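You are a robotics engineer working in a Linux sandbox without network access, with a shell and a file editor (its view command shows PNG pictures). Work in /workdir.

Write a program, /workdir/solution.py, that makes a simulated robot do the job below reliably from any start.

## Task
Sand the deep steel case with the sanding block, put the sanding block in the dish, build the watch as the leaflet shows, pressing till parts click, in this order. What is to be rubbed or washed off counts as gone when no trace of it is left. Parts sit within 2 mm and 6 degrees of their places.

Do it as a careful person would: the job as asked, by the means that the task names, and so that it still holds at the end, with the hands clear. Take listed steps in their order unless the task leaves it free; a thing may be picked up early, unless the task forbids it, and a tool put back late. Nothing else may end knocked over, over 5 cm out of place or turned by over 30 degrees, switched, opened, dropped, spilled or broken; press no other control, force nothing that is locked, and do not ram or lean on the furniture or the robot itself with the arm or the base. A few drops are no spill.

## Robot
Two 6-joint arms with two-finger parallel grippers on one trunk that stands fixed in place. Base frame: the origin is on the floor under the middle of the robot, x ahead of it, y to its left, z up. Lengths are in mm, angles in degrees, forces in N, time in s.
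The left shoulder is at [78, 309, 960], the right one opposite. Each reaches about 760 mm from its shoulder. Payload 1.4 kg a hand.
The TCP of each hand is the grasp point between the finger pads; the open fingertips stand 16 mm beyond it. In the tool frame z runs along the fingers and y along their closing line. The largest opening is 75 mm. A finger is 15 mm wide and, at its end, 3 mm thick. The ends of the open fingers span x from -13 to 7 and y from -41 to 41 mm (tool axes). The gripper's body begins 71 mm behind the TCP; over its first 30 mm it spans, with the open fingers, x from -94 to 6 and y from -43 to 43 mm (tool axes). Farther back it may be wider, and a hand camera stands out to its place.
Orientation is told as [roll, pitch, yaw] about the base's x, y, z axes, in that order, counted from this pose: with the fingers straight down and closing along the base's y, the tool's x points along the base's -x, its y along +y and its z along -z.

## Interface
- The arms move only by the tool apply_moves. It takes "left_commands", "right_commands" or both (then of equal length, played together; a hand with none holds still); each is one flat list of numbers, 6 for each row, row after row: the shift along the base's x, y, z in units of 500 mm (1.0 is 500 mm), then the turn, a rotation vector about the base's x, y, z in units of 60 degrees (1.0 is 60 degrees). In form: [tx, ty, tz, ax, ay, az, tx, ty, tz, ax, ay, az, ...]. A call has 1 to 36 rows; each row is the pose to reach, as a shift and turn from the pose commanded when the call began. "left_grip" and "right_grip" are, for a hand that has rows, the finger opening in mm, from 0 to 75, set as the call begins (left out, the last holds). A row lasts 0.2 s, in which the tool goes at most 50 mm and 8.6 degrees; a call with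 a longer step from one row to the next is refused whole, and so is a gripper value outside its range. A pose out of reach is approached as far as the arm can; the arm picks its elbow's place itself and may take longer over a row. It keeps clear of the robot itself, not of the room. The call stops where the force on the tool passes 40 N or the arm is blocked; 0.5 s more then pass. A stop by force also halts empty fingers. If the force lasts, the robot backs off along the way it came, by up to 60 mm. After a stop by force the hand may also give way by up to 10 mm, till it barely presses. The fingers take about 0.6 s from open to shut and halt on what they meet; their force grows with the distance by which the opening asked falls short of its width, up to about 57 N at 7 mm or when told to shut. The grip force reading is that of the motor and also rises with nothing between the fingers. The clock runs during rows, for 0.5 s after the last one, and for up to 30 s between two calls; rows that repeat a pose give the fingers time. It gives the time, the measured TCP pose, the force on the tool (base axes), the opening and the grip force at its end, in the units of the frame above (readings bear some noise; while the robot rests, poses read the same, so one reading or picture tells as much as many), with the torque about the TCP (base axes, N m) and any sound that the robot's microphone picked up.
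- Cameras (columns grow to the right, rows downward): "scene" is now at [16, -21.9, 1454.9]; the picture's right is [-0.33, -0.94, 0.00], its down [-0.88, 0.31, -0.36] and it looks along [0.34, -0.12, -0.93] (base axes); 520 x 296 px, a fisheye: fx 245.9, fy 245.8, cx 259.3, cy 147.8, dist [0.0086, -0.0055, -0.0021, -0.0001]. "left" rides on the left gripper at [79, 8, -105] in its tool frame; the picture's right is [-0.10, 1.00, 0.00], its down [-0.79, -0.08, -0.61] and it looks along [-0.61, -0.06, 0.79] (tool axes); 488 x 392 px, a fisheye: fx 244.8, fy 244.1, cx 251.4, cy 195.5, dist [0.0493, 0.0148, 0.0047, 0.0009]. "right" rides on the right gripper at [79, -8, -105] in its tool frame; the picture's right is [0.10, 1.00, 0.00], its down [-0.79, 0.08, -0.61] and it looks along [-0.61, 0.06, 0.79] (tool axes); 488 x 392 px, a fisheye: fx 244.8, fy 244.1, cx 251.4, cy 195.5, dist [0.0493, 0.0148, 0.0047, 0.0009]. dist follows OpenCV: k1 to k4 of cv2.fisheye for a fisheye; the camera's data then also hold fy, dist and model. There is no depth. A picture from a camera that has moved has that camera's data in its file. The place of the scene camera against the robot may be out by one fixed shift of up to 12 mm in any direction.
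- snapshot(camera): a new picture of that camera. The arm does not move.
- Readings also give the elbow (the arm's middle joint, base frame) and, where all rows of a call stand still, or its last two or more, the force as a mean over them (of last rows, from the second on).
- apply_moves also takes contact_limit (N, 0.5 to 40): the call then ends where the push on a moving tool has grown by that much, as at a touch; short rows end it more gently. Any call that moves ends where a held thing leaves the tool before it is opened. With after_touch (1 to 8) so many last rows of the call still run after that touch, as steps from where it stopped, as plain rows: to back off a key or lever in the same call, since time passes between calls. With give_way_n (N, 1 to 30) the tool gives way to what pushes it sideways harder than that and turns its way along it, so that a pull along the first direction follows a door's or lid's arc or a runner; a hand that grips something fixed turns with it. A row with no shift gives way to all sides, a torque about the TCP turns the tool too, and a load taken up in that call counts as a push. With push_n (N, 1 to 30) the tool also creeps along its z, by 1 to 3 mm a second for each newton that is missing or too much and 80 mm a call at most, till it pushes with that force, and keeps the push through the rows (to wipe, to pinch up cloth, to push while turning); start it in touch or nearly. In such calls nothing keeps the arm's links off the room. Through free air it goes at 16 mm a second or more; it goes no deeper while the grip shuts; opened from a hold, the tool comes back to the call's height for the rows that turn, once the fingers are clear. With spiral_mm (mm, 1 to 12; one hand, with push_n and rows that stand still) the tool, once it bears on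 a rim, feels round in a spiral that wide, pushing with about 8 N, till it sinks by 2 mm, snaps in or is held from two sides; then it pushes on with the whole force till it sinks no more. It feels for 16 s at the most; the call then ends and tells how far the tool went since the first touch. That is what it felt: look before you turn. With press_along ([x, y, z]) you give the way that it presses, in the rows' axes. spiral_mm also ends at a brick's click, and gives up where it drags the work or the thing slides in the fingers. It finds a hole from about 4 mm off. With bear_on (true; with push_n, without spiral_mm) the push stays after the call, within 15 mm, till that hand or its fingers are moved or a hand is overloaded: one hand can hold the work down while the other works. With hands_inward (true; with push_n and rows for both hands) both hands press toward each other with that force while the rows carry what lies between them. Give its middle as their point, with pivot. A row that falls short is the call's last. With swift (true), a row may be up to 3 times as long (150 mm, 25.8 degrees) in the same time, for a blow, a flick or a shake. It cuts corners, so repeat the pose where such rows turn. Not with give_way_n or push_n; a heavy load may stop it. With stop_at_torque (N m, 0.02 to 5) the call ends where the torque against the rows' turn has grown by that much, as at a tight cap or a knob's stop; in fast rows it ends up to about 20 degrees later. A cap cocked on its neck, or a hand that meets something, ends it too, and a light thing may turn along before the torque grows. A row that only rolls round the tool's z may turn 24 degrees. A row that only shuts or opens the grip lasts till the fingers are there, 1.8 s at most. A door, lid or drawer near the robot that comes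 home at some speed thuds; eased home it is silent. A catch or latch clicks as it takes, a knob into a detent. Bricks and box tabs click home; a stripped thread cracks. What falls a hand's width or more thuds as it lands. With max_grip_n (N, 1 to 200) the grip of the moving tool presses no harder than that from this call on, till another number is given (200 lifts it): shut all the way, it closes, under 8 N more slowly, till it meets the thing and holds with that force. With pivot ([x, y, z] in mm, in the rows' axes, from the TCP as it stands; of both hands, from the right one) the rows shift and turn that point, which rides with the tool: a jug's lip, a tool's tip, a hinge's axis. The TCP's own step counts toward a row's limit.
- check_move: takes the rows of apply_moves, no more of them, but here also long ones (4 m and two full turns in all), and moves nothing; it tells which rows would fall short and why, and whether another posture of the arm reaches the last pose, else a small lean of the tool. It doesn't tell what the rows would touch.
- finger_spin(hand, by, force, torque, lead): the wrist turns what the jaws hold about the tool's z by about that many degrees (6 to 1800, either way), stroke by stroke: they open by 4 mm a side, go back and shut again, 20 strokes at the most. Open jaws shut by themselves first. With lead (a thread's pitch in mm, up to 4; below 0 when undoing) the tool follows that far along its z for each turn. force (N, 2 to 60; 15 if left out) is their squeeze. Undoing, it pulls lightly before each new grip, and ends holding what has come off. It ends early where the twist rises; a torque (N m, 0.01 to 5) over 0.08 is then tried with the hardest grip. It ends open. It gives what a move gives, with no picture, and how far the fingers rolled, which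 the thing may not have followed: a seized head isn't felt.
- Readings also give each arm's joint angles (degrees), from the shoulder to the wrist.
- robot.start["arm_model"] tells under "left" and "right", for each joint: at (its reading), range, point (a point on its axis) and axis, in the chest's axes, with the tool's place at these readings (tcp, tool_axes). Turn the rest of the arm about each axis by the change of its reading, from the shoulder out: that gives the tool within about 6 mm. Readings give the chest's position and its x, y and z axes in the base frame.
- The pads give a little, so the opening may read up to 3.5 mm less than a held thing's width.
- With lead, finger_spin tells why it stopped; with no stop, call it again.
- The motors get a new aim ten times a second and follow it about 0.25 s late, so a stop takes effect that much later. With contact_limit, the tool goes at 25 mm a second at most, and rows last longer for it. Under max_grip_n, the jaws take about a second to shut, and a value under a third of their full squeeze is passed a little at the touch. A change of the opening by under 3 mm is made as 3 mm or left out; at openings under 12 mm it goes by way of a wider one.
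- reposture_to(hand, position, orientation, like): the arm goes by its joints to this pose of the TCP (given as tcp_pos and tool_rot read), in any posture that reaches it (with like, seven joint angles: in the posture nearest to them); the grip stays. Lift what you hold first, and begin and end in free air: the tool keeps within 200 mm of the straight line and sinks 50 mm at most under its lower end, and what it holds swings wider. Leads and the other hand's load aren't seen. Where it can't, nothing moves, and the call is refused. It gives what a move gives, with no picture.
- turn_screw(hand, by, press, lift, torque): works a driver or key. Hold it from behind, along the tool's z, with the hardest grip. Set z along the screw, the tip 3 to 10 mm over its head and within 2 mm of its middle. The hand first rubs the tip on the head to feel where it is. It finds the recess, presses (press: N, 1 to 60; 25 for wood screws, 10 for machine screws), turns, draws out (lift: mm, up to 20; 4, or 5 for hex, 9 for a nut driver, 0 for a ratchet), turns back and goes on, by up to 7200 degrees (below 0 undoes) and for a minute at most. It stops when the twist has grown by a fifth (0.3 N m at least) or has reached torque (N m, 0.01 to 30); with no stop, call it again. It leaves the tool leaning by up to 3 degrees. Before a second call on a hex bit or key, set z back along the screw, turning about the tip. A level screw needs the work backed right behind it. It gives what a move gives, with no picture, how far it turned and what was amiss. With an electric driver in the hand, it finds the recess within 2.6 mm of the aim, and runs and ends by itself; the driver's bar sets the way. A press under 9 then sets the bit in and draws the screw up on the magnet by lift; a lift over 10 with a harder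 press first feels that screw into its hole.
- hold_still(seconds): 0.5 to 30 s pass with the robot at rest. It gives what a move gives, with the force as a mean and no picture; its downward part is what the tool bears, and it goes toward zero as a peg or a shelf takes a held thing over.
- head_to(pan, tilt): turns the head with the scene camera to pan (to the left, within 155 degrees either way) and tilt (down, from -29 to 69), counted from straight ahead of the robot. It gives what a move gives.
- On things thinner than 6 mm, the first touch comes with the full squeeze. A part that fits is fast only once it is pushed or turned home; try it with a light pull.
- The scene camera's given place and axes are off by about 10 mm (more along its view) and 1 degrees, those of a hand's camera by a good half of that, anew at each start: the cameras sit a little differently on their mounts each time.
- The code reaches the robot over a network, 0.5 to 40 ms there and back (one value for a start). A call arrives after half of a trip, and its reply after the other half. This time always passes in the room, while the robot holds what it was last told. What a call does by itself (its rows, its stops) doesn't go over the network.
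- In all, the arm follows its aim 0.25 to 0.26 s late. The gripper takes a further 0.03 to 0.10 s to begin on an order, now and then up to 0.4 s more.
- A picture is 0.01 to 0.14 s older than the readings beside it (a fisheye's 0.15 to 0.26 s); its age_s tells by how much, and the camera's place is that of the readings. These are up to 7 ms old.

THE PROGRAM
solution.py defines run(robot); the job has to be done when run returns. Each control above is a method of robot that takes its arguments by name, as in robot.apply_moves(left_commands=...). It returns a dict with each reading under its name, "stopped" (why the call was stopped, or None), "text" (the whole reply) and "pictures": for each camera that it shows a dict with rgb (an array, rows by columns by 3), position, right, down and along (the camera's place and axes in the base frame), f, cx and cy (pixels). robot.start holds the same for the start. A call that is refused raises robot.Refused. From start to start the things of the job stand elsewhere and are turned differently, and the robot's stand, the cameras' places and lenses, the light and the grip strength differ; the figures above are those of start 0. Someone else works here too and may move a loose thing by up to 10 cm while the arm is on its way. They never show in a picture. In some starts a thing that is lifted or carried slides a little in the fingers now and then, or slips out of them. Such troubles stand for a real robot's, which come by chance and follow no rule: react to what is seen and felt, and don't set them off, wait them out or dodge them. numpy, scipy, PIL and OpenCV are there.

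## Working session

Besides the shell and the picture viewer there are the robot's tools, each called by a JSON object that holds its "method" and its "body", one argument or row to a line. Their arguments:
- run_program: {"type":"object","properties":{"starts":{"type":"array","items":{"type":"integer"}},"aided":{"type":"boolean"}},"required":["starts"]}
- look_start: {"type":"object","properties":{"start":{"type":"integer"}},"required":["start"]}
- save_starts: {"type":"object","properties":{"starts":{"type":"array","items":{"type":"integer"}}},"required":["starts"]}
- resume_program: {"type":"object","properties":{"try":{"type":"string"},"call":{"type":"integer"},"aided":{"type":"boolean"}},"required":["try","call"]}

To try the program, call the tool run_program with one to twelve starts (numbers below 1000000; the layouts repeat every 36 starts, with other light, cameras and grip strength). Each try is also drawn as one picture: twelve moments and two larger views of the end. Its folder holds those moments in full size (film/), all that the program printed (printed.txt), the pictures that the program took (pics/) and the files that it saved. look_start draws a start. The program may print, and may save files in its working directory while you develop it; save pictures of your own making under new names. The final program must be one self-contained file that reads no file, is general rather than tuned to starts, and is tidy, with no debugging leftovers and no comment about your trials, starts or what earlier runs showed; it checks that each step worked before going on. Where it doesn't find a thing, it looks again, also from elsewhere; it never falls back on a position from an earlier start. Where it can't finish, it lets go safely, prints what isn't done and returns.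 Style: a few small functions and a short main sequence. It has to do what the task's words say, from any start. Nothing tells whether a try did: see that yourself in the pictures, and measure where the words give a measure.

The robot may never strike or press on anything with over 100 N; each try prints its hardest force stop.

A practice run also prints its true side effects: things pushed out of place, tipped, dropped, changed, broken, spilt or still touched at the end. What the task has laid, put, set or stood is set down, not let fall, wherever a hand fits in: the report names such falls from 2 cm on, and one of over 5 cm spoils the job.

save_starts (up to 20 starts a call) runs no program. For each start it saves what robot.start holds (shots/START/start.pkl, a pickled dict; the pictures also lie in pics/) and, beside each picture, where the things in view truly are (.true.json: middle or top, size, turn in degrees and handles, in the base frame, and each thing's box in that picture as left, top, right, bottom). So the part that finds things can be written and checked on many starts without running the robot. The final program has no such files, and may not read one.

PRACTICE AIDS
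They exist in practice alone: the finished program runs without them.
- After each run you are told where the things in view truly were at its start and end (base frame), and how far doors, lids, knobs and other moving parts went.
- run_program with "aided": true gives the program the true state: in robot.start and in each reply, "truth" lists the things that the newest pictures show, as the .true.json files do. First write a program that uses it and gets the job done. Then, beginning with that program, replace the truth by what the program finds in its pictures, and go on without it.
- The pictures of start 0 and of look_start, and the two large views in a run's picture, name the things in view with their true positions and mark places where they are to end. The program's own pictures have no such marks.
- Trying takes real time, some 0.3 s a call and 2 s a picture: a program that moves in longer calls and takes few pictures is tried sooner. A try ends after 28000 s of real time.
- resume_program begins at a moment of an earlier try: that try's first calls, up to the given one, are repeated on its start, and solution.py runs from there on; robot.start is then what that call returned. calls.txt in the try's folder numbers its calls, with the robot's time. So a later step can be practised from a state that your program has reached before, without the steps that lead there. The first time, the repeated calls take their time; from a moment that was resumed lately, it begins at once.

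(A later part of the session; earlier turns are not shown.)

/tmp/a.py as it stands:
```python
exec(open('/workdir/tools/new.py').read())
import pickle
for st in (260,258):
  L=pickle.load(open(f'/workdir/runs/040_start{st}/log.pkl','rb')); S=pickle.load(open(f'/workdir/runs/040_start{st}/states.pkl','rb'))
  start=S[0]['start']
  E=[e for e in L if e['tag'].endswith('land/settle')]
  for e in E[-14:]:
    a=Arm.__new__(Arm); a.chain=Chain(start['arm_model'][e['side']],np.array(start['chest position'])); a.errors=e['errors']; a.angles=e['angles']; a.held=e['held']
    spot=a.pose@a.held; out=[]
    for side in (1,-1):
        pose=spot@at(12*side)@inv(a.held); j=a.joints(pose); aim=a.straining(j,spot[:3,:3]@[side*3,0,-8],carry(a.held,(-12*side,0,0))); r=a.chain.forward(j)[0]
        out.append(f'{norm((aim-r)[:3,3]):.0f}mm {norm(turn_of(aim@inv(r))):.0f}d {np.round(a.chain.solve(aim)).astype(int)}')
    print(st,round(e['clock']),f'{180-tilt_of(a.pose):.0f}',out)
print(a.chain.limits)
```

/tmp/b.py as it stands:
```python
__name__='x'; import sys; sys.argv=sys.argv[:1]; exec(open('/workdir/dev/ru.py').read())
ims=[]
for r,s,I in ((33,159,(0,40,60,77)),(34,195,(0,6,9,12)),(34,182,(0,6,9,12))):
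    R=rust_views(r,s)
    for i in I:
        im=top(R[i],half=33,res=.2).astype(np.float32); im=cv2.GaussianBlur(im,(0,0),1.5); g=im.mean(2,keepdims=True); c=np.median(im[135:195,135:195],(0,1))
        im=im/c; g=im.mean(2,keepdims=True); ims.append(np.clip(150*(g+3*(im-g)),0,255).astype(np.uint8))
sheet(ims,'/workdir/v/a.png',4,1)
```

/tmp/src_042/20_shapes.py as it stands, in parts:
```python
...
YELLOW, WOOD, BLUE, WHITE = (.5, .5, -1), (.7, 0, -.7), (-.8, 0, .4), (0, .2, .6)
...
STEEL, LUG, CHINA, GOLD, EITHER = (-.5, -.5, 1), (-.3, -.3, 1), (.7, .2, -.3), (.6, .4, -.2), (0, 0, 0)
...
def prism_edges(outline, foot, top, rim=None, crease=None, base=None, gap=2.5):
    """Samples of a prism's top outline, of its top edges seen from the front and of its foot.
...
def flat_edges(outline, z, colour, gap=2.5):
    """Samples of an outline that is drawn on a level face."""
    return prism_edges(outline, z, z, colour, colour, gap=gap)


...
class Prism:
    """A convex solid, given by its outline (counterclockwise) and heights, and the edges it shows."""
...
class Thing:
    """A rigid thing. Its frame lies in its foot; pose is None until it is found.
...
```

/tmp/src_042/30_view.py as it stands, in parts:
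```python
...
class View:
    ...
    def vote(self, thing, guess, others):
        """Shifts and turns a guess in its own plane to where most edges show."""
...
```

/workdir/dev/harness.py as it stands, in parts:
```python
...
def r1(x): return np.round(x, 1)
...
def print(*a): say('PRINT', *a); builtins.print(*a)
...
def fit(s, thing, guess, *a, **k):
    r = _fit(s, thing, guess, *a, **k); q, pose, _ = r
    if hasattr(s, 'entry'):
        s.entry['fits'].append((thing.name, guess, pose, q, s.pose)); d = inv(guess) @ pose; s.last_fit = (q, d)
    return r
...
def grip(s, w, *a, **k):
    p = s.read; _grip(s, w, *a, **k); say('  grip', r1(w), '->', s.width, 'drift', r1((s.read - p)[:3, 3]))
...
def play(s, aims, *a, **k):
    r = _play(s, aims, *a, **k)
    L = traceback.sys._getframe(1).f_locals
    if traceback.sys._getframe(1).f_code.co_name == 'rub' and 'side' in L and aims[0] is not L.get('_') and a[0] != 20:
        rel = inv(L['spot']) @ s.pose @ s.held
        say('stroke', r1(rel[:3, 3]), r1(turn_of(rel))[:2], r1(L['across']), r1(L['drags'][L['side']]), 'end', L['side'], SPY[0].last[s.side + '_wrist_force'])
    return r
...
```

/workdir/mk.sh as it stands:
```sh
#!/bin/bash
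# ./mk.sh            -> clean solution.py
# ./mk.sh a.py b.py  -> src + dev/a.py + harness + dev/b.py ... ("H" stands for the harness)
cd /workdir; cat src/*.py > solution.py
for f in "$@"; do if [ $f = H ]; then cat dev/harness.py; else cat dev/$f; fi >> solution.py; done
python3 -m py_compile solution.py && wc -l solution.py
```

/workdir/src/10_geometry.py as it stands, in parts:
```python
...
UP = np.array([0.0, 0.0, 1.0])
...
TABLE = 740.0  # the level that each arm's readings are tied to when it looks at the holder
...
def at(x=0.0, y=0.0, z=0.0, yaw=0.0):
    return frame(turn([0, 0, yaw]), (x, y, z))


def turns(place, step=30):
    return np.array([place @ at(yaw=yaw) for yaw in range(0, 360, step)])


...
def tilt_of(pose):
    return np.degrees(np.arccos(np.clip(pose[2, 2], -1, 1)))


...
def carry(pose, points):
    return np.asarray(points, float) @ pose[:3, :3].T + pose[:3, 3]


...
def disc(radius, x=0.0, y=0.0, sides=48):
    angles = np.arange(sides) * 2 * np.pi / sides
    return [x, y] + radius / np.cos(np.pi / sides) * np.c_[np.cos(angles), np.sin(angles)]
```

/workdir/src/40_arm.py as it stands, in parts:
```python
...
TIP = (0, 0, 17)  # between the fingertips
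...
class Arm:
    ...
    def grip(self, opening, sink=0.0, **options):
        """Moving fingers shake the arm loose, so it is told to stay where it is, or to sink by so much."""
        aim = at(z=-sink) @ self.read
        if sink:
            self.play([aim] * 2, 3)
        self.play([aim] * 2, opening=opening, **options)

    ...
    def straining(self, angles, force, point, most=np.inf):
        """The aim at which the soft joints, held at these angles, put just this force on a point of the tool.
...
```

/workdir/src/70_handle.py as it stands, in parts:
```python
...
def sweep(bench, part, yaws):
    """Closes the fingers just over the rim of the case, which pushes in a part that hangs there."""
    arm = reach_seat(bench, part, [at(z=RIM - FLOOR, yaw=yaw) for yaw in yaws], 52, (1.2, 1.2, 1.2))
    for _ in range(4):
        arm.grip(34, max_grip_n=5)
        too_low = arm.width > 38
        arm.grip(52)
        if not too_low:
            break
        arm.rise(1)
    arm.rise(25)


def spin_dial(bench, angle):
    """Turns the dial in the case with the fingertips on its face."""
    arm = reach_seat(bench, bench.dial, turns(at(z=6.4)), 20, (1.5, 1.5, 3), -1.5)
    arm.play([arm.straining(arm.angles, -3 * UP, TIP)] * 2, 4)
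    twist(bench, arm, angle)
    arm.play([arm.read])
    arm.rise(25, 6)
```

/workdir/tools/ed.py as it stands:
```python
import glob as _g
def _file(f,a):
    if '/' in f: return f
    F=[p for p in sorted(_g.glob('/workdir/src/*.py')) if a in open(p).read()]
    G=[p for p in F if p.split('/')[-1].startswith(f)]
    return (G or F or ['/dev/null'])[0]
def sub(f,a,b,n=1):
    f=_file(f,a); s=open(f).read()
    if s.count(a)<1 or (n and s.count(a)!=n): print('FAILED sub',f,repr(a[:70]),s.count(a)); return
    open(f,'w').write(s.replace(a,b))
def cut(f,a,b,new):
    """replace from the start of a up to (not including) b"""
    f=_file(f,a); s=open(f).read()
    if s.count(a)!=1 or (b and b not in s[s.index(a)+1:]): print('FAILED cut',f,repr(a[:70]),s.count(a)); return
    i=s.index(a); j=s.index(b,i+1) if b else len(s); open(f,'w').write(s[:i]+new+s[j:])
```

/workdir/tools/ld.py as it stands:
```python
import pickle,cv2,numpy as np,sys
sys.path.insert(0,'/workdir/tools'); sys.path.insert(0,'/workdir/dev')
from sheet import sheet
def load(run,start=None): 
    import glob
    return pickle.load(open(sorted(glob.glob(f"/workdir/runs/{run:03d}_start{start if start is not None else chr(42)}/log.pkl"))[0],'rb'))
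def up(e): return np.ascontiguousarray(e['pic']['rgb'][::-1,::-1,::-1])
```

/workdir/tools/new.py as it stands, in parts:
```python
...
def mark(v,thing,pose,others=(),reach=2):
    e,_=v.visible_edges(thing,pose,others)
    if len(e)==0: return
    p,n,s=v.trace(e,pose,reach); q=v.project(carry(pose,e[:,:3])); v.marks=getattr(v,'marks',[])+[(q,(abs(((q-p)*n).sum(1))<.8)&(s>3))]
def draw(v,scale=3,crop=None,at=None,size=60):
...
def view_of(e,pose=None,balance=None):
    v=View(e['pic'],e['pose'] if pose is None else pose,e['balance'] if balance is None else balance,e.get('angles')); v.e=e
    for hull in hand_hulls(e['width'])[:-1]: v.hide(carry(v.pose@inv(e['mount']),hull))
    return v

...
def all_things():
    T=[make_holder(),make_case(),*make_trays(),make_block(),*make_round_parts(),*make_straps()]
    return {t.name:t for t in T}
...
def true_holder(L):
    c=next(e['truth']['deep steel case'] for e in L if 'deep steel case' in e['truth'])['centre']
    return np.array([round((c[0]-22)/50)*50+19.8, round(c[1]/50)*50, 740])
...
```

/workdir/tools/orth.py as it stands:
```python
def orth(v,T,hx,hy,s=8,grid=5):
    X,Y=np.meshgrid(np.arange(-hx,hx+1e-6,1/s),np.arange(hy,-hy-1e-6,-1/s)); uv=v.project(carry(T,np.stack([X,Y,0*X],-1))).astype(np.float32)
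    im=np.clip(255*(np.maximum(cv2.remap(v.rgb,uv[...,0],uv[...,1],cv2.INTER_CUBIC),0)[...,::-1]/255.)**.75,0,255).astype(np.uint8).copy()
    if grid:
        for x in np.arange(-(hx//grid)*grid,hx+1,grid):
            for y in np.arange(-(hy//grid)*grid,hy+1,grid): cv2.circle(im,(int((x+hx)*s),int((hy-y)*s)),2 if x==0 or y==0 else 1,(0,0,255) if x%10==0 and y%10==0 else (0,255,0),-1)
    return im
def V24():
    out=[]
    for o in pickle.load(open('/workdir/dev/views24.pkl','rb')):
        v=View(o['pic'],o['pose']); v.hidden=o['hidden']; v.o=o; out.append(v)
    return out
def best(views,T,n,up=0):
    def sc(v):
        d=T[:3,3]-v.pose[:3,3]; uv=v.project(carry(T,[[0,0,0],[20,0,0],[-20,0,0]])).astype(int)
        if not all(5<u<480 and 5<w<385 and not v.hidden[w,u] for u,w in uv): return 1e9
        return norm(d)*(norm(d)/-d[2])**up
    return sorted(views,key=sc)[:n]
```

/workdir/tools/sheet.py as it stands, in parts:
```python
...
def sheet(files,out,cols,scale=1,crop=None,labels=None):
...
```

```bash
cd /workdir && cat > dev/h2.py <<'E'
exec(open('/workdir/tools/new.py').read())
import os,re
N='movement ring'
def collect():
    S=[]
    for f in sorted(glob.glob('runs/0[3-9]*_start*/log.pkl')):
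        run,st=int(f[5:8]),int(f[14:-8])
        if run<29: continue
        try: L=load(run,st)
        except Exception as x: continue
        if not any('deep steel case' in e['truth'] for e in L): continue
        H0=true_holder(L)
        for i,e in enumerate(L):
            F=[g for g in e['fits'] if g[0]==N]
            t=e['truth'].get(N)
            if not F or t is None or e['things'].get('holder') is None: continue
            g=max(F,key=lambda g:g[3]); H=e['things']['holder']
            tp=np.array(t['centre'])-H0+H[:3,3]-(0,0,2.25)
            if norm(tp-g[2][:3,3])>7 or norm(tp-g[4][:3,3])>175: continue
            z=tp[2]-TABLE; near=norm(tp[:2]-H[:2,3])<12
            kind='held' if e['width']<40 and e['width']>33 and norm(carry(g[4]@inv(e['mount']),TIP)-tp)<12 else 'seat' if near and z<26 else 'board' if not near and 15<z<19 else 'other'
            S.append(dict(run=run,st=st,i=i,e={k:e[k] for k in ('pic','balance','angles','width','mount','things')},vp=g[4],tp=tp,fit=g[2],q=g[3],kind=kind,near=near))
    return S
if not os.path.exists('/tmp/ringset.pkl'): pickle.dump(collect(),open('/tmp/ringset.pkl','wb'))
S=pickle.load(open('/tmp/ringset.pkl','rb'))
for s in S:
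    s['v']=view_of({**s['e'],'pose':s['vp']}); oth=[]
    for n,p in s['e']['things'].items():
        if p is not None and n in ('case',): t=all_things()[n]; t.pose=p; oth.append(t)
    s['oth']=oth
if __name__=='__main__':
    import collections; print(collections.Counter((s['kind'],s['near']) for s in S))
E
time python3 dev/h2.py
```

```text
Counter({('board', np.False_): 65, ('held', np.True_): 50, ('seat', np.True_): 46, ('held', np.False_): 28, ('other', np.False_): 11})
real	0m16.414s
user	0m14.911s
sys	0m1.373s
```

```bash
cd /workdir && cat > dev/h3.py <<'E'
__name__='x'; exec(open('/workdir/dev/h2.py').read())
def ring(kind,c=(130,131,124),ro=18.7,ri=14.35,h=4.1,foot=0):
    if kind=='old': return Thing(N,[Prism(disc(18.7),0,4.1,WHITE,WHITE)],[flat_edges(disc(14.35)[::-1],4.1,WHITE)])
    if kind=='hue': return Thing(N,[Prism(disc(ro),foot,h,c,None,c)],[prism_edges(disc(ri)[::-1],foot,h,c)])
    if kind=='hue2': return Thing(N,[Prism(disc(ro),foot,h,c,None,c)],[flat_edges(disc(ri)[::-1],h,c)])
    if kind=='either': return Thing(N,[Prism(disc(ro),foot,h,EITHER,None,EITHER)],[flat_edges(disc(ri)[::-1],h,EITHER)])
    if kind=='mix': return Thing(N,[Prism(disc(ro),foot,h,EITHER,None,EITHER)],[flat_edges(disc(ri)[::-1],h,WHITE)])
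    if kind=='mix2': return Thing(N,[Prism(disc(ro),foot,h,EITHER,None,WHITE)],[flat_edges(disc(ri)[::-1],h,WHITE)])
def test(t,name):
    rng=np.random.default_rng(0); t.span=(7,7,0); out=[]
    for kind,near in (('held',True),('held',False),('seat',True),('board',False)):
        E=[];Q=[];D=[]
        for s in S:
            if (s['kind'],s['near'])!=(kind,near): continue
            P=[]
            for k in range(3):
                g=at(*s['tp']+rng.normal(0,1,3)*(1.5,1.5,1.5 if kind=='held' else .3)); v=s['v']
                q,p,_=v.fit(t,v.vote(t,g,s['oth']),(2,2,2.5,5,5,2) if kind=='held' else (3,3,.3,.5,.5,3),(5,3,2,2) if kind=='held' else (4,3,2,2),s['oth'])
                P.append(p[:3,3]-s['tp']); Q.append(q)
            s.setdefault('res',{})[name]=p
            E+=P; D.append(np.std(P,0))
        E=np.array(E); out.append(f"{kind}{'N' if near else ''} q{np.mean(Q):.2f}/{np.percentile(Q,10):.2f} z{np.median(E[:,2]):.1f} xy{np.median(norm(E[:,:2],axis=1)):.1f}/{np.percentile(norm(E[:,:2],axis=1),90):.1f} dz{np.std(E[:,2]):.1f} rep{norm(np.mean(D,0)):.2f}")
    print(f'{name:7}',' | '.join(out))
if len(sys.argv)>1:
    for k in ('old','hue','hue2','either','mix','mix2'): test(ring(k),k)
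E
time python3 dev/h3.py 1
```

```text
old     heldN q0.56/0.45 z-0.2 xy1.1/2.4 dz1.3 rep1.15 | held q0.53/0.40 z0.1 xy1.9/4.3 dz1.5 rep1.32 | seatN q0.81/0.65 z0.0 xy0.8/1.5 dz0.3 rep0.26 | board q0.68/0.56 z-0.0 xy1.8/4.3 dz0.3 rep0.30
hue     heldN q0.85/0.65 z0.5 xy0.9/1.8 dz1.1 rep0.97 | held q0.81/0.67 z0.5 xy1.7/4.2 dz1.3 rep1.09 | seatN q0.81/0.65 z0.0 xy0.6/2.5 dz0.3 rep0.29 | board q0.75/0.56 z0.0 xy2.2/4.6 dz0.3 rep0.29
hue2    heldN q0.67/0.52 z0.3 xy0.9/2.0 dz1.2 rep1.10 | held q0.64/0.49 z0.3 xy1.9/4.0 dz1.4 rep1.23 | seatN q0.54/0.38 z-0.0 xy1.0/2.0 dz0.3 rep0.48 | board q0.62/0.48 z-0.0 xy2.2/4.6 dz0.3 rep0.30
either  heldN q0.69/0.57 z-0.6 xy1.0/2.2 dz1.2 rep1.09 | held q0.67/0.57 z-0.4 xy1.9/4.3 dz1.4 rep1.10 | seatN q0.81/0.63 z0.0 xy0.9/1.6 dz0.3 rep0.26 | board q0.63/0.54 z-0.1 xy2.0/4.3 dz0.3 rep0.34
mix     heldN q0.67/0.53 z-0.6 xy1.0/2.1 dz1.1 rep1.06 | held q0.61/0.49 z-0.4 xy1.9/4.3 dz1.4 rep1.17 | seatN q0.80/0.62 z-0.0 xy0.9/1.6 dz0.3 rep0.25 | board q0.63/0.54 z-0.1 xy1.8/4.3 dz0.3 rep0.34
mix2    heldN q0.66/0.53 z-0.7 xy1.0/2.1 dz1.1 rep0.99 | held q0.61/0.49 z-0.4 xy1.9/4.3 dz1.4 rep1.15 | seatN q0.80/0.61 z-0.0 xy0.9/1.6 dz0.3 rep0.25 | board q0.63/0.54 z-0.1 xy1.8/4.3 dz0.3 rep0.34
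real	1m4.423s
user	1m3.888s
sys	0m0.472s
```

```bash
cd /workdir && cat > dev/h4.py <<'E'
import sys; sys.argv=sys.argv[:1]; exec(open('/workdir/dev/h3.py').read())
t=ring('hue'); t.span=(7,7,0); ims=[]
for s in [s for s in S if s['kind']=='held' and s['near']][::4]:
    v=s['v']; r=[]
    for dz in (-2,0,2):
        g=at(*s['tp']+(0,0,dz)); g2=v.vote(t,g,s['oth'])
        q,p,c=v.fit(t,g2,(2,2,2.5,5,5,2),(5,3,2,2),s['oth']); r.append(f'{r1(g2[:3,3]-s["tp"])}>{r1(p[:3,3]-s["tp"])} t{tilt_of(p):.0f} q{q:.2f}')
    print(s['run'],s['st'],s['i'],*r,r1(np.sqrt(np.diag(inv(c)))[:5]))
    v.marks=[]; mark(v,t,p,s['oth']); ims.append(draw(v,6,at=p,size=50))
sheet(ims[:12],'/workdir/v/a.png',4,1)
E
python3 dev/h4.py
```

```text
32 1 26 [ 3.  -0.5 -2. ]>[ 3.1 -0.5 -1. ] t3 q0.64 [1.5 0.  0. ]>[1.  0.3 1.1] t3 q0.76 [0.  0.5 2. ]>[-0.4  1.3  2.8] t1 q0.88 [0.8 0.4 0.9 1.1 1. ]
32 10 22 [ 2.5  0.  -2. ]>[ 2.1 -0.4 -1.5] t2 q0.66 [0.5 0.5 0. ]>[0.3 0.4 0.3] t2 q0.74 [-1.  1.  2.]>[-1.9  1.   2.1] t2 q0.86 [1.  0.5 1.  1.1 1. ]
32 6 20 [ 1. -1. -2.]>[ 1.1 -0.3 -1.2] t1 q0.79 [1.  0.5 0. ]>[ 1.1  0.6 -0.1] t1 q0.76 [1.  1.5 2. ]>[1.1 1.2 0.6] t1 q0.72 [0.3 0.8 1.  1.2 1.7]
32 9 25 [-0.5 -0.5 -2. ]>[-0.1  0.1 -0.7] t1 q0.83 [0.5 0.5 0. ]>[0.5 0.8 0.5] t1 q0.83 [1.5 1.5 2. ]>[1.  1.4 1.4] t1 q0.81 [0.6 0.7 1.1 1.4 1.9]
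33 168 160 [ 1.5  0.  -2. ]>[ 1.1 -0.1 -0.7] t2 q1.00 [0.5 0.  0. ]>[0.2 0.  0.5] t1 q1.00 [-0.5  0.   2. ]>[-0.4  0.   1.4] t0 q0.96 [0.7 0.2 1.  1.4 1.2]
35 226 52 [-1.  1. -2.]>[-0.4  0.7 -1. ] t1 q0.81 [0. 0. 0.]>[ 0.4 -0.8  1.4] t2 q0.93 [ 0.5 -0.5  2. ]>[ 0.8 -1.4  2.4] t3 q0.95 [0.5 0.6 1.1 1.3 1.3]
35 249 37 [ 1.5  0.5 -2. ]>[ 0.6  0.8 -0.3] t1 q0.95 [0.5 0.5 0. ]>[-0.   0.7  0.7] t1 q0.96 [-1.  1.  2.]>[-0.8  0.6  1.7] t0 q0.95 [0.8 0.2 1.1 1.3 1.3]
41 260 59 [ 1. -1. -2.]>[ 0.8 -0.5 -1.4] t1 q0.72 [0.  0.5 0. ]>[-0.3  1.1  0.7] t1 q0.80 [-0.5  2.5  2. ]>[-0.7  2.3  1.8] t1 q0.76 [0.3 0.9 0.8 1.  1. ]
42 291 21 [ 1. -1. -2.]>[ 0.4 -0.9 -0.4] t3 q0.93 [-0.5  0.   0. ]>[-0.7 -0.2  0.5] t2 q0.95 [-2.5  1.   2. ]>[-1.7  0.4  1.3] t1 q0.95 [0.8 0.6 0.7 0.8 0.8]
42 306 20 [ 2.   1.5 -2. ]>[ 1.   0.5 -0.9] t1 q0.86 [0. 0. 0.]>[-0.1 -0.5  0.6] t0 q0.88 [-1.  -1.5  2. ]>[-0.9 -1.2  1.5] t1 q0.85 [0.8 0.7 0.9 1.  1. ]
42 307 27 [ 2.  2. -2.]>[ 1.3  1.2 -0.9] t2 q0.92 [0. 1. 0.]>[-0.4  0.3  0.7] t1 q0.95 [-1.5 -0.5  2. ]>[-1.4 -0.3  1.6] t1 q0.97 [0.8 0.5 0.8 0.9 0.9]
42 311 26 [ 0.5  2.  -2. ]>[ 0.1  1.5 -1. ] t0 q0.70 [-0.5  1.   0. ]>[-0.7  0.4  0.9] t1 q0.91 [-1.  0.  2.]>[-1.2 -0.4  2.2] t3 q0.95 [0.4 0.6 1.  1.3 1.2]
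51 306 5 [ 1.5  2.  -2. ]>[ 0.8  1.6 -1.2] t2 q0.86 [-0.5  0.5  0. ]>[-0.5  0.2  0.4] t1 q0.96 [-1.5 -1.   2. ]>[-1.3 -0.7  1.5] t1 q0.95 [0.7 0.8 0.9 1.  1. ]
```

View /workdir/v/a.png

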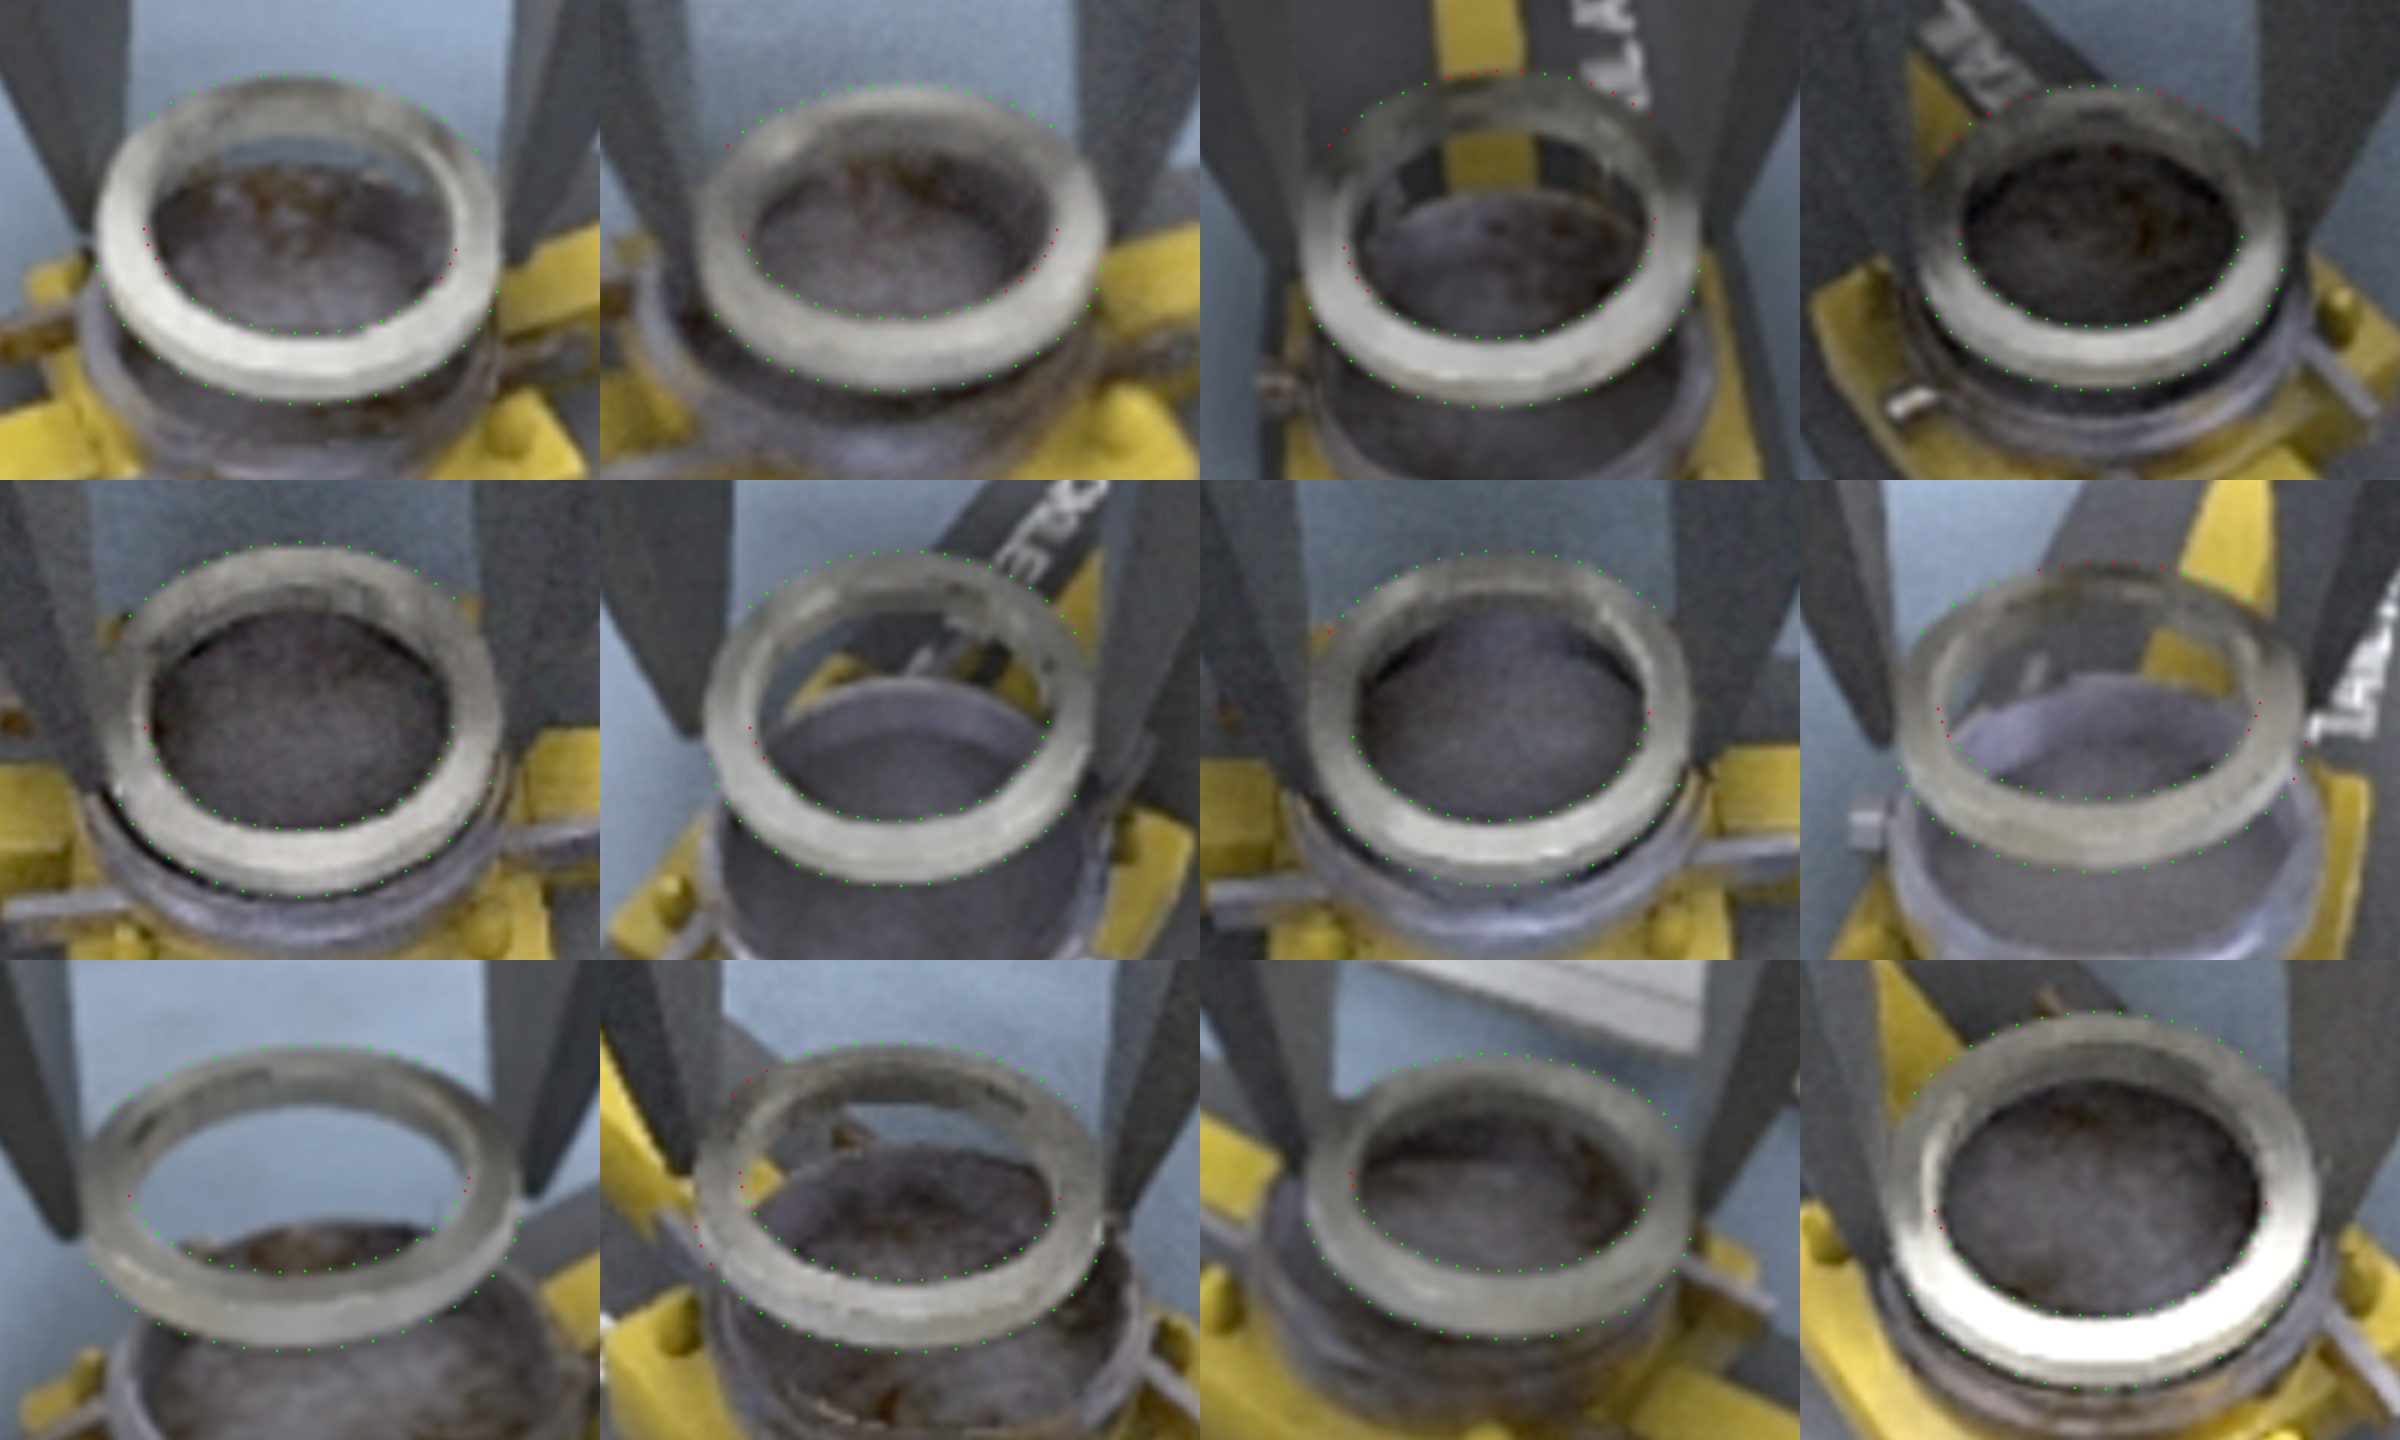

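```bash
cd /workdir && python3 - <<'E'
exec(open('tools/ed.py').read())
sub('70','''turns(at(z=6.4)), 20, (1.5, 1.5, 3), -1.5)
    arm.play([arm.straining(arm.angles, -3 * UP, TIP)] * 2, 4)''','''turns(at(z=6.4)), 20, (1.5, 1.5, 1.6), -1)
    arm.play([arm.straining(arm.angles, -4 * UP, TIP)] * 2, 4)''')
sub('70','arm.grip(34, max_grip_n=5)','arm.grip(34, max_grip_n=8)')
sub('40','self.play([aim] * 2, opening=opening, **options)','self.play([aim] * 4, opening=opening, **options)')
E
cat dev/o6.py; time python3 dev/o6.py 0 1 2>&1 | cut -c1-200
```

```text
import sys; A=sys.argv[1:]; sys.argv=sys.argv[:1]
exec(open('/workdir/dev/o4.py').read())
from multiprocessing import Pool
def one(n):
    b,T=true_bench(n); C=b.case.pose; out=[]
    for p in b.round_parts:
        if p.pose is None: out.append('?'); continue
        if p is b.dial: pl=C@at(z=p.drop)@p.seat[None]
        else: pl=C@at(z=p.drop)@turns(p.seat)
        out.append(p.name.split()[-1][:4]+' '+tell(b,p,pl).replace(' x0','').replace(' x-0','').replace(' x1','').replace(' x-1',''))
    rolls=np.array([0,7,-7,14,-14])
    for s in b.straps:
        if s.pose is not None: out.append(f'{s.name[:4]} '+tell(b,s,C@at(z=s.drop)@s.seat@np.array([frame(turn([r,0,0])) for r in rolls]),abs(rolls)/2))
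    return f'{n} {np.round(C[:2,3]).astype(int)} '+' | '.join(out)
import os
for n in range(int(A[0]),36,int(A[1])): print(one(n),flush=True)
0 [ 570 -100] ring r l35 x-3 c5 e42/66 | dial r l25 c2 e44/36 | glas r l30 x-4 c3 e47/73 | beze r l20 x-4 c1 e48/46 | buck r l20 x26 c1 e103/44 | tail r l14 x54 c0 e100/42
1 [ 420 -100] ring r l8 c0 e75/91 | dial r l2 c0 e87/82 | glas r l8 x-3 c0 e88/93 | beze r l8 x-3 c0 e107/93 | buck r l8 x41 c0 e147/79 | tail r l8 x55 c0 e136/103
2 [520   0] ring l l20 x4 c1 e109/47 | dial l l20 x4 c1 e104/47 | glas l l20 x4 c1 e123/46 | beze l l20 x3 c1 e109/51 | buck l l2 x47 c0 e74/57 | tail r l8 x55 c0 e107/47
3 [570  50] ring l l20 x-4 c1 e51/36 | dial l l20 x3 c1 e47/36 | ? | beze l l25 c2 e99/54 | buck r l14 c0 RELAY | tail r l20 x66 c1 e92/40
4 [ 520 -100] ring r l25 x-3 c2 e49/85 | dial r l8 x3 c0 e40/47 | glas r l20 c1 e49/58 | beze r l8 x2 c0 e63/48 | buck r l-6 x48 c0 e122/56 | tail r l8 x55 c0 e108/68
5 [420 -50] ring l l8 x3 c0 e105/48 | dial l l8 x3 c0 e90/48 | glas l l8 x3 c0 e118/48 | beze l l8 x3 c0 e103/48 | buck l l2 x69 c8 e89/74 | tail r l8 x55 c0 e129/97
6 [420 100] ring l l8 x3 c0 e116/91 | dial l l8 x3 c0 e126/90 | glas l l8 x3 c0 e128/91 | beze l l8 x3 c0 e138/91 | buck r l30 c12 RELAY | tail l l8 x61 c0 e69/74
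7 [ 520 -100] ring r l8 x2 c0 e60/49 | dial r l8 x3 c0 e82/47 | glas r l8 x2 c0 e78/48 | beze r l8 x2 c0 e96/48 | buck r l14 x34 c0 e131/44 | tail r l8 x55 c0 e105/68
8 [470 -50] ring l l20 x4 c1 e113/51 | dial l l20 x3 c1 e102/58 | glas l l20 x4 c1 e128/51 | beze r l14 x-3 c0 e45/65 | buck l l8 x35 c0 e56/51 | tail r l8 x55 c0 e127/81
9 [470  50] ring l l8 x3 c0 e116/61 | dial l l8 x3 c0 e108/61 | glas l l8 x3 c0 e130/61 | beze l l8 x3 c0 e123/61 | buck l l14 x34 c1 e37/62 | tail r l8 x55 c0 e101/58
10 [470 -50] ring l l20 x-2 c1 e116/51 | dial l l20 x3 c1 e105/58 | glas l l20 x3 c1 e135/53 | beze r l8 x-3 c0 e42/66 | buck l l8 x51 c1 e64/57 | tail r l8 x55 c0 e109/81
11 [520 -50] ring l l25 c2 e88/47 | dial l l25 x4 c2 e53/47 | glas l l25 c2 e106/47 | beze l l25 c2 e100/46 | buck r l14 x34 c0 e120/46 | tail r l8 x67 c0 e114/62
12 [470   0] ring l l8 x3 c0 e84/47 | dial l l8 x3 c0 e79/47 | glas l l8 x3 c0 e103/47 | beze l l8 x-3 c0 e101/47 | buck l l8 x35 c0 e49/67 | tail r l8 x55 c0 e116/72
13 [470 -50] ring l l20 x4 c1 e109/51 | dial l l20 x4 c1 e103/51 | glas l l20 x4 c1 e123/51 | beze l l20 x4 c1 e113/50 | buck r l8 x33 c0 e111/44 | tail r l8 x55 c0 e122/81
14 [470   0] ring l l8 x3 c0 e117/47 | dial l l8 x3 c0 e109/47 | glas l l8 x3 c0 e131/47 | beze l l8 x-2 c0 e124/47 | buck l l8 x43 c1 e41/69 | tail r l8 x55 c0 e121/72
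15 [470  50] ring l l8 x3 c0 e89/61 | dial l l8 x3 c0 e84/61 | glas l l8 x3 c0 e107/61 | beze l l8 x3 c0 e104/61 | buck l l2 x47 c0 e83/86 | tail r l8 x55 c0 e119/58
16 [470 -50] ring l l20 x4 c1 e92/55 | dial l l20 x3 c1 e76/57 | glas l l20 x3 c1 e99/57 | beze l l20 x4 c1 e92/50 | buck r l8 x33 c0 e142/44 | tail r l8 x55 c0 e112/81
17 [570   0] ring l l25 c2 e93/35 | dial l l25 x4 c2 e69/35 | glas l l25 x-2 c2 e94/35 | beze l l30 c3 e89/53 | buck l l14 x34 c3 e32/38 | tail r l-6 x68 c1 e84/36
18 [470 -50] ring r l14 x-4 c0 e44/68 | dial r l8 c0 e71/62 | glas r l8 c0 e41/66 | beze r l8 c0 e79/62 | buck r l8 c0 RELAY | tail r l8 x55 c0 e123/81
19 [570 -50] ring l l8 c0 RELAY | dial l l8 c0 RELAY | glas l l8 c0 RELAY | beze r l25 x-4 c3 e39/54 | buck r l14 x18 c0 e52/40 | tail r l2 x71 c0 e96/39
20 [470  50] ring l l8 x3 c0 e112/63 | dial l l8 x3 c0 e121/61 | glas l l8 x3 c0 e125/63 | beze l l8 x3 c0 e135/62 | buck r l25 x18 c1 e103/42 | tail r l8 x55 c0 e117/58
21 [470   0] ring l l8 x3 c0 e119/47 | dial l l8 x3 c0 e107/47 | glas l l8 x3 c0 e131/47 | beze l l8 x-2 c0 e121/47 | buck r l14 x18 c0 e116/40 | tail r l8 x55 c0 e94/72
22 [570  50] ring l l20 x-4 c1 e81/36 | dial l l20 x3 c1 e80/36 | glas l l25 c2 e121/54 | beze l l25 x-2 c2 e112/49 | buck l l8 x43 c2 e42/47 | tail r l20 x66 c1 e75/40
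23 [470   0] ring l l8 x3 c0 e81/47 | dial l l8 x3 c0 e80/47 | glas l l8 x3 c0 e100/47 | beze l l8 x-3 c0 e102/47 | buck r l14 c0 RELAY | tail r l8 x55 c0 e108/72
24 [470 100] ring l l8 x3 c0 e112/74 | dial l l8 x3 c0 e120/73 | glas l l8 x3 c0 e125/74 | beze l l8 x3 c0 e134/73 | buck l l-6 x52 c3 e31/93 | tail l l8 x61 c0 e83/53
25 [520   0] ring l l20 x-4 c1 e106/49 | dial l l20 x4 c1 e110/47 | glas l l20 x-4 c1 e121/48 | beze l l20 x-4 c1 e120/48 | buck l l2 x47 c0 e71/57 | tail r l8 x55 c0 e106/47
26 [470  50] ring l l8 x3 c0 e112/61 | dial l l8 x3 c0 e108/61 | glas l l8 x3 c0 e127/61 | beze l l8 x3 c0 e124/61 | buck l l2 x37 c0 e87/73 | tail r l8 x55 c0 e116/58
27 [570  50] ring l l20 x-4 c1 e91/36 | dial l l20 x3 c1 e88/36 | glas l l25 c2 e126/54 | beze l l25 c2 e125/53 | buck l l8 x25 c0 e43/46 | tail r l20 x66 c1 e98/40
28 [520 -50] ring l l25 c2 e111/47 | dial l l25 x3 c2 e82/47 | glas l l25 c2 e120/47 | beze r l14 x-2 c1 e40/49 | buck l l20 x42 c1 e46/45 | tail r l8 x55 c0 e113/60
29 [470  50] ring l l8 x3 c0 e97/61 | dial l l2 c0 e79/66 | glas l l8 x3 c0 e114/61 | beze l l8 x3 c0 e108/61 | buck r l20 x26 c1 e106/44 | tail r l8 x55 c0 e118/58
30 [520 -50] ring l l25 c2 e118/47 | dial r l14 c1 e39/45 | glas r l20 x-3 c1 e42/54 | beze r l14 c0 e56/47 | buck l l20 x42 c1 e76/45 | tail r l8 x55 c0 e102/60
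31 [420 100] ring l l8 x3 c0 e125/90 | dial l l8 x3 c0 e123/90 | glas l l8 x3 c0 e139/90 | beze l l8 x3 c0 e138/90 | buck l l-6 x52 c0 e115/110 | tail l l8 x61 c0 e88/74
32 [ 420 -100] ring l l20 c1 e113/53 | dial r l8 x3 c0 e44/90 | glas r l8 x3 c0 e53/89 | beze r l8 x3 c0 e72/89 | buck r l-15 x51 c4 e130/37 | tail r l8 x55 c0 e137/103
33 [420  50] ring l l8 x3 c0 e125/80 | dial l l8 x3 c0 e118/80 | glas l l8 x3 c0 e138/80 | beze l l8 x3 c0 e132/80 | buck l l2 x55 c0 e42/103 | tail r l8 x55 c0 e129/77
34 [470 -50] ring l l20 x4 c1 e108/55 | dial r l8 x3 c0 e41/61 | glas l l20 x4 c1 e126/51 | beze r l2 c0 e50/55 | buck r l8 c0 RELAY | tail r l8 x55 c0 e121/81
35 [520 100] ring l l8 x3 c0 e52/49 | dial l l8 x3 c0 e61/48 | glas l l8 x3 c0 e79/49 | beze l l8 x3 c0 e87/47 | buck l l8 x35 c0 e75/65 | tail r l14 x66 c0 e108/45
real	1m11.913s
user	1m11.325s
sys	0m0.768s
```

```bash
cd /workdir && cat dev/nosand.py; ./mk.sh nosand.py H && echo 'CLOCK_LIMIT=2500' >> solution.py
```

```text
def sand(bench): pass
1836 solution.py
```

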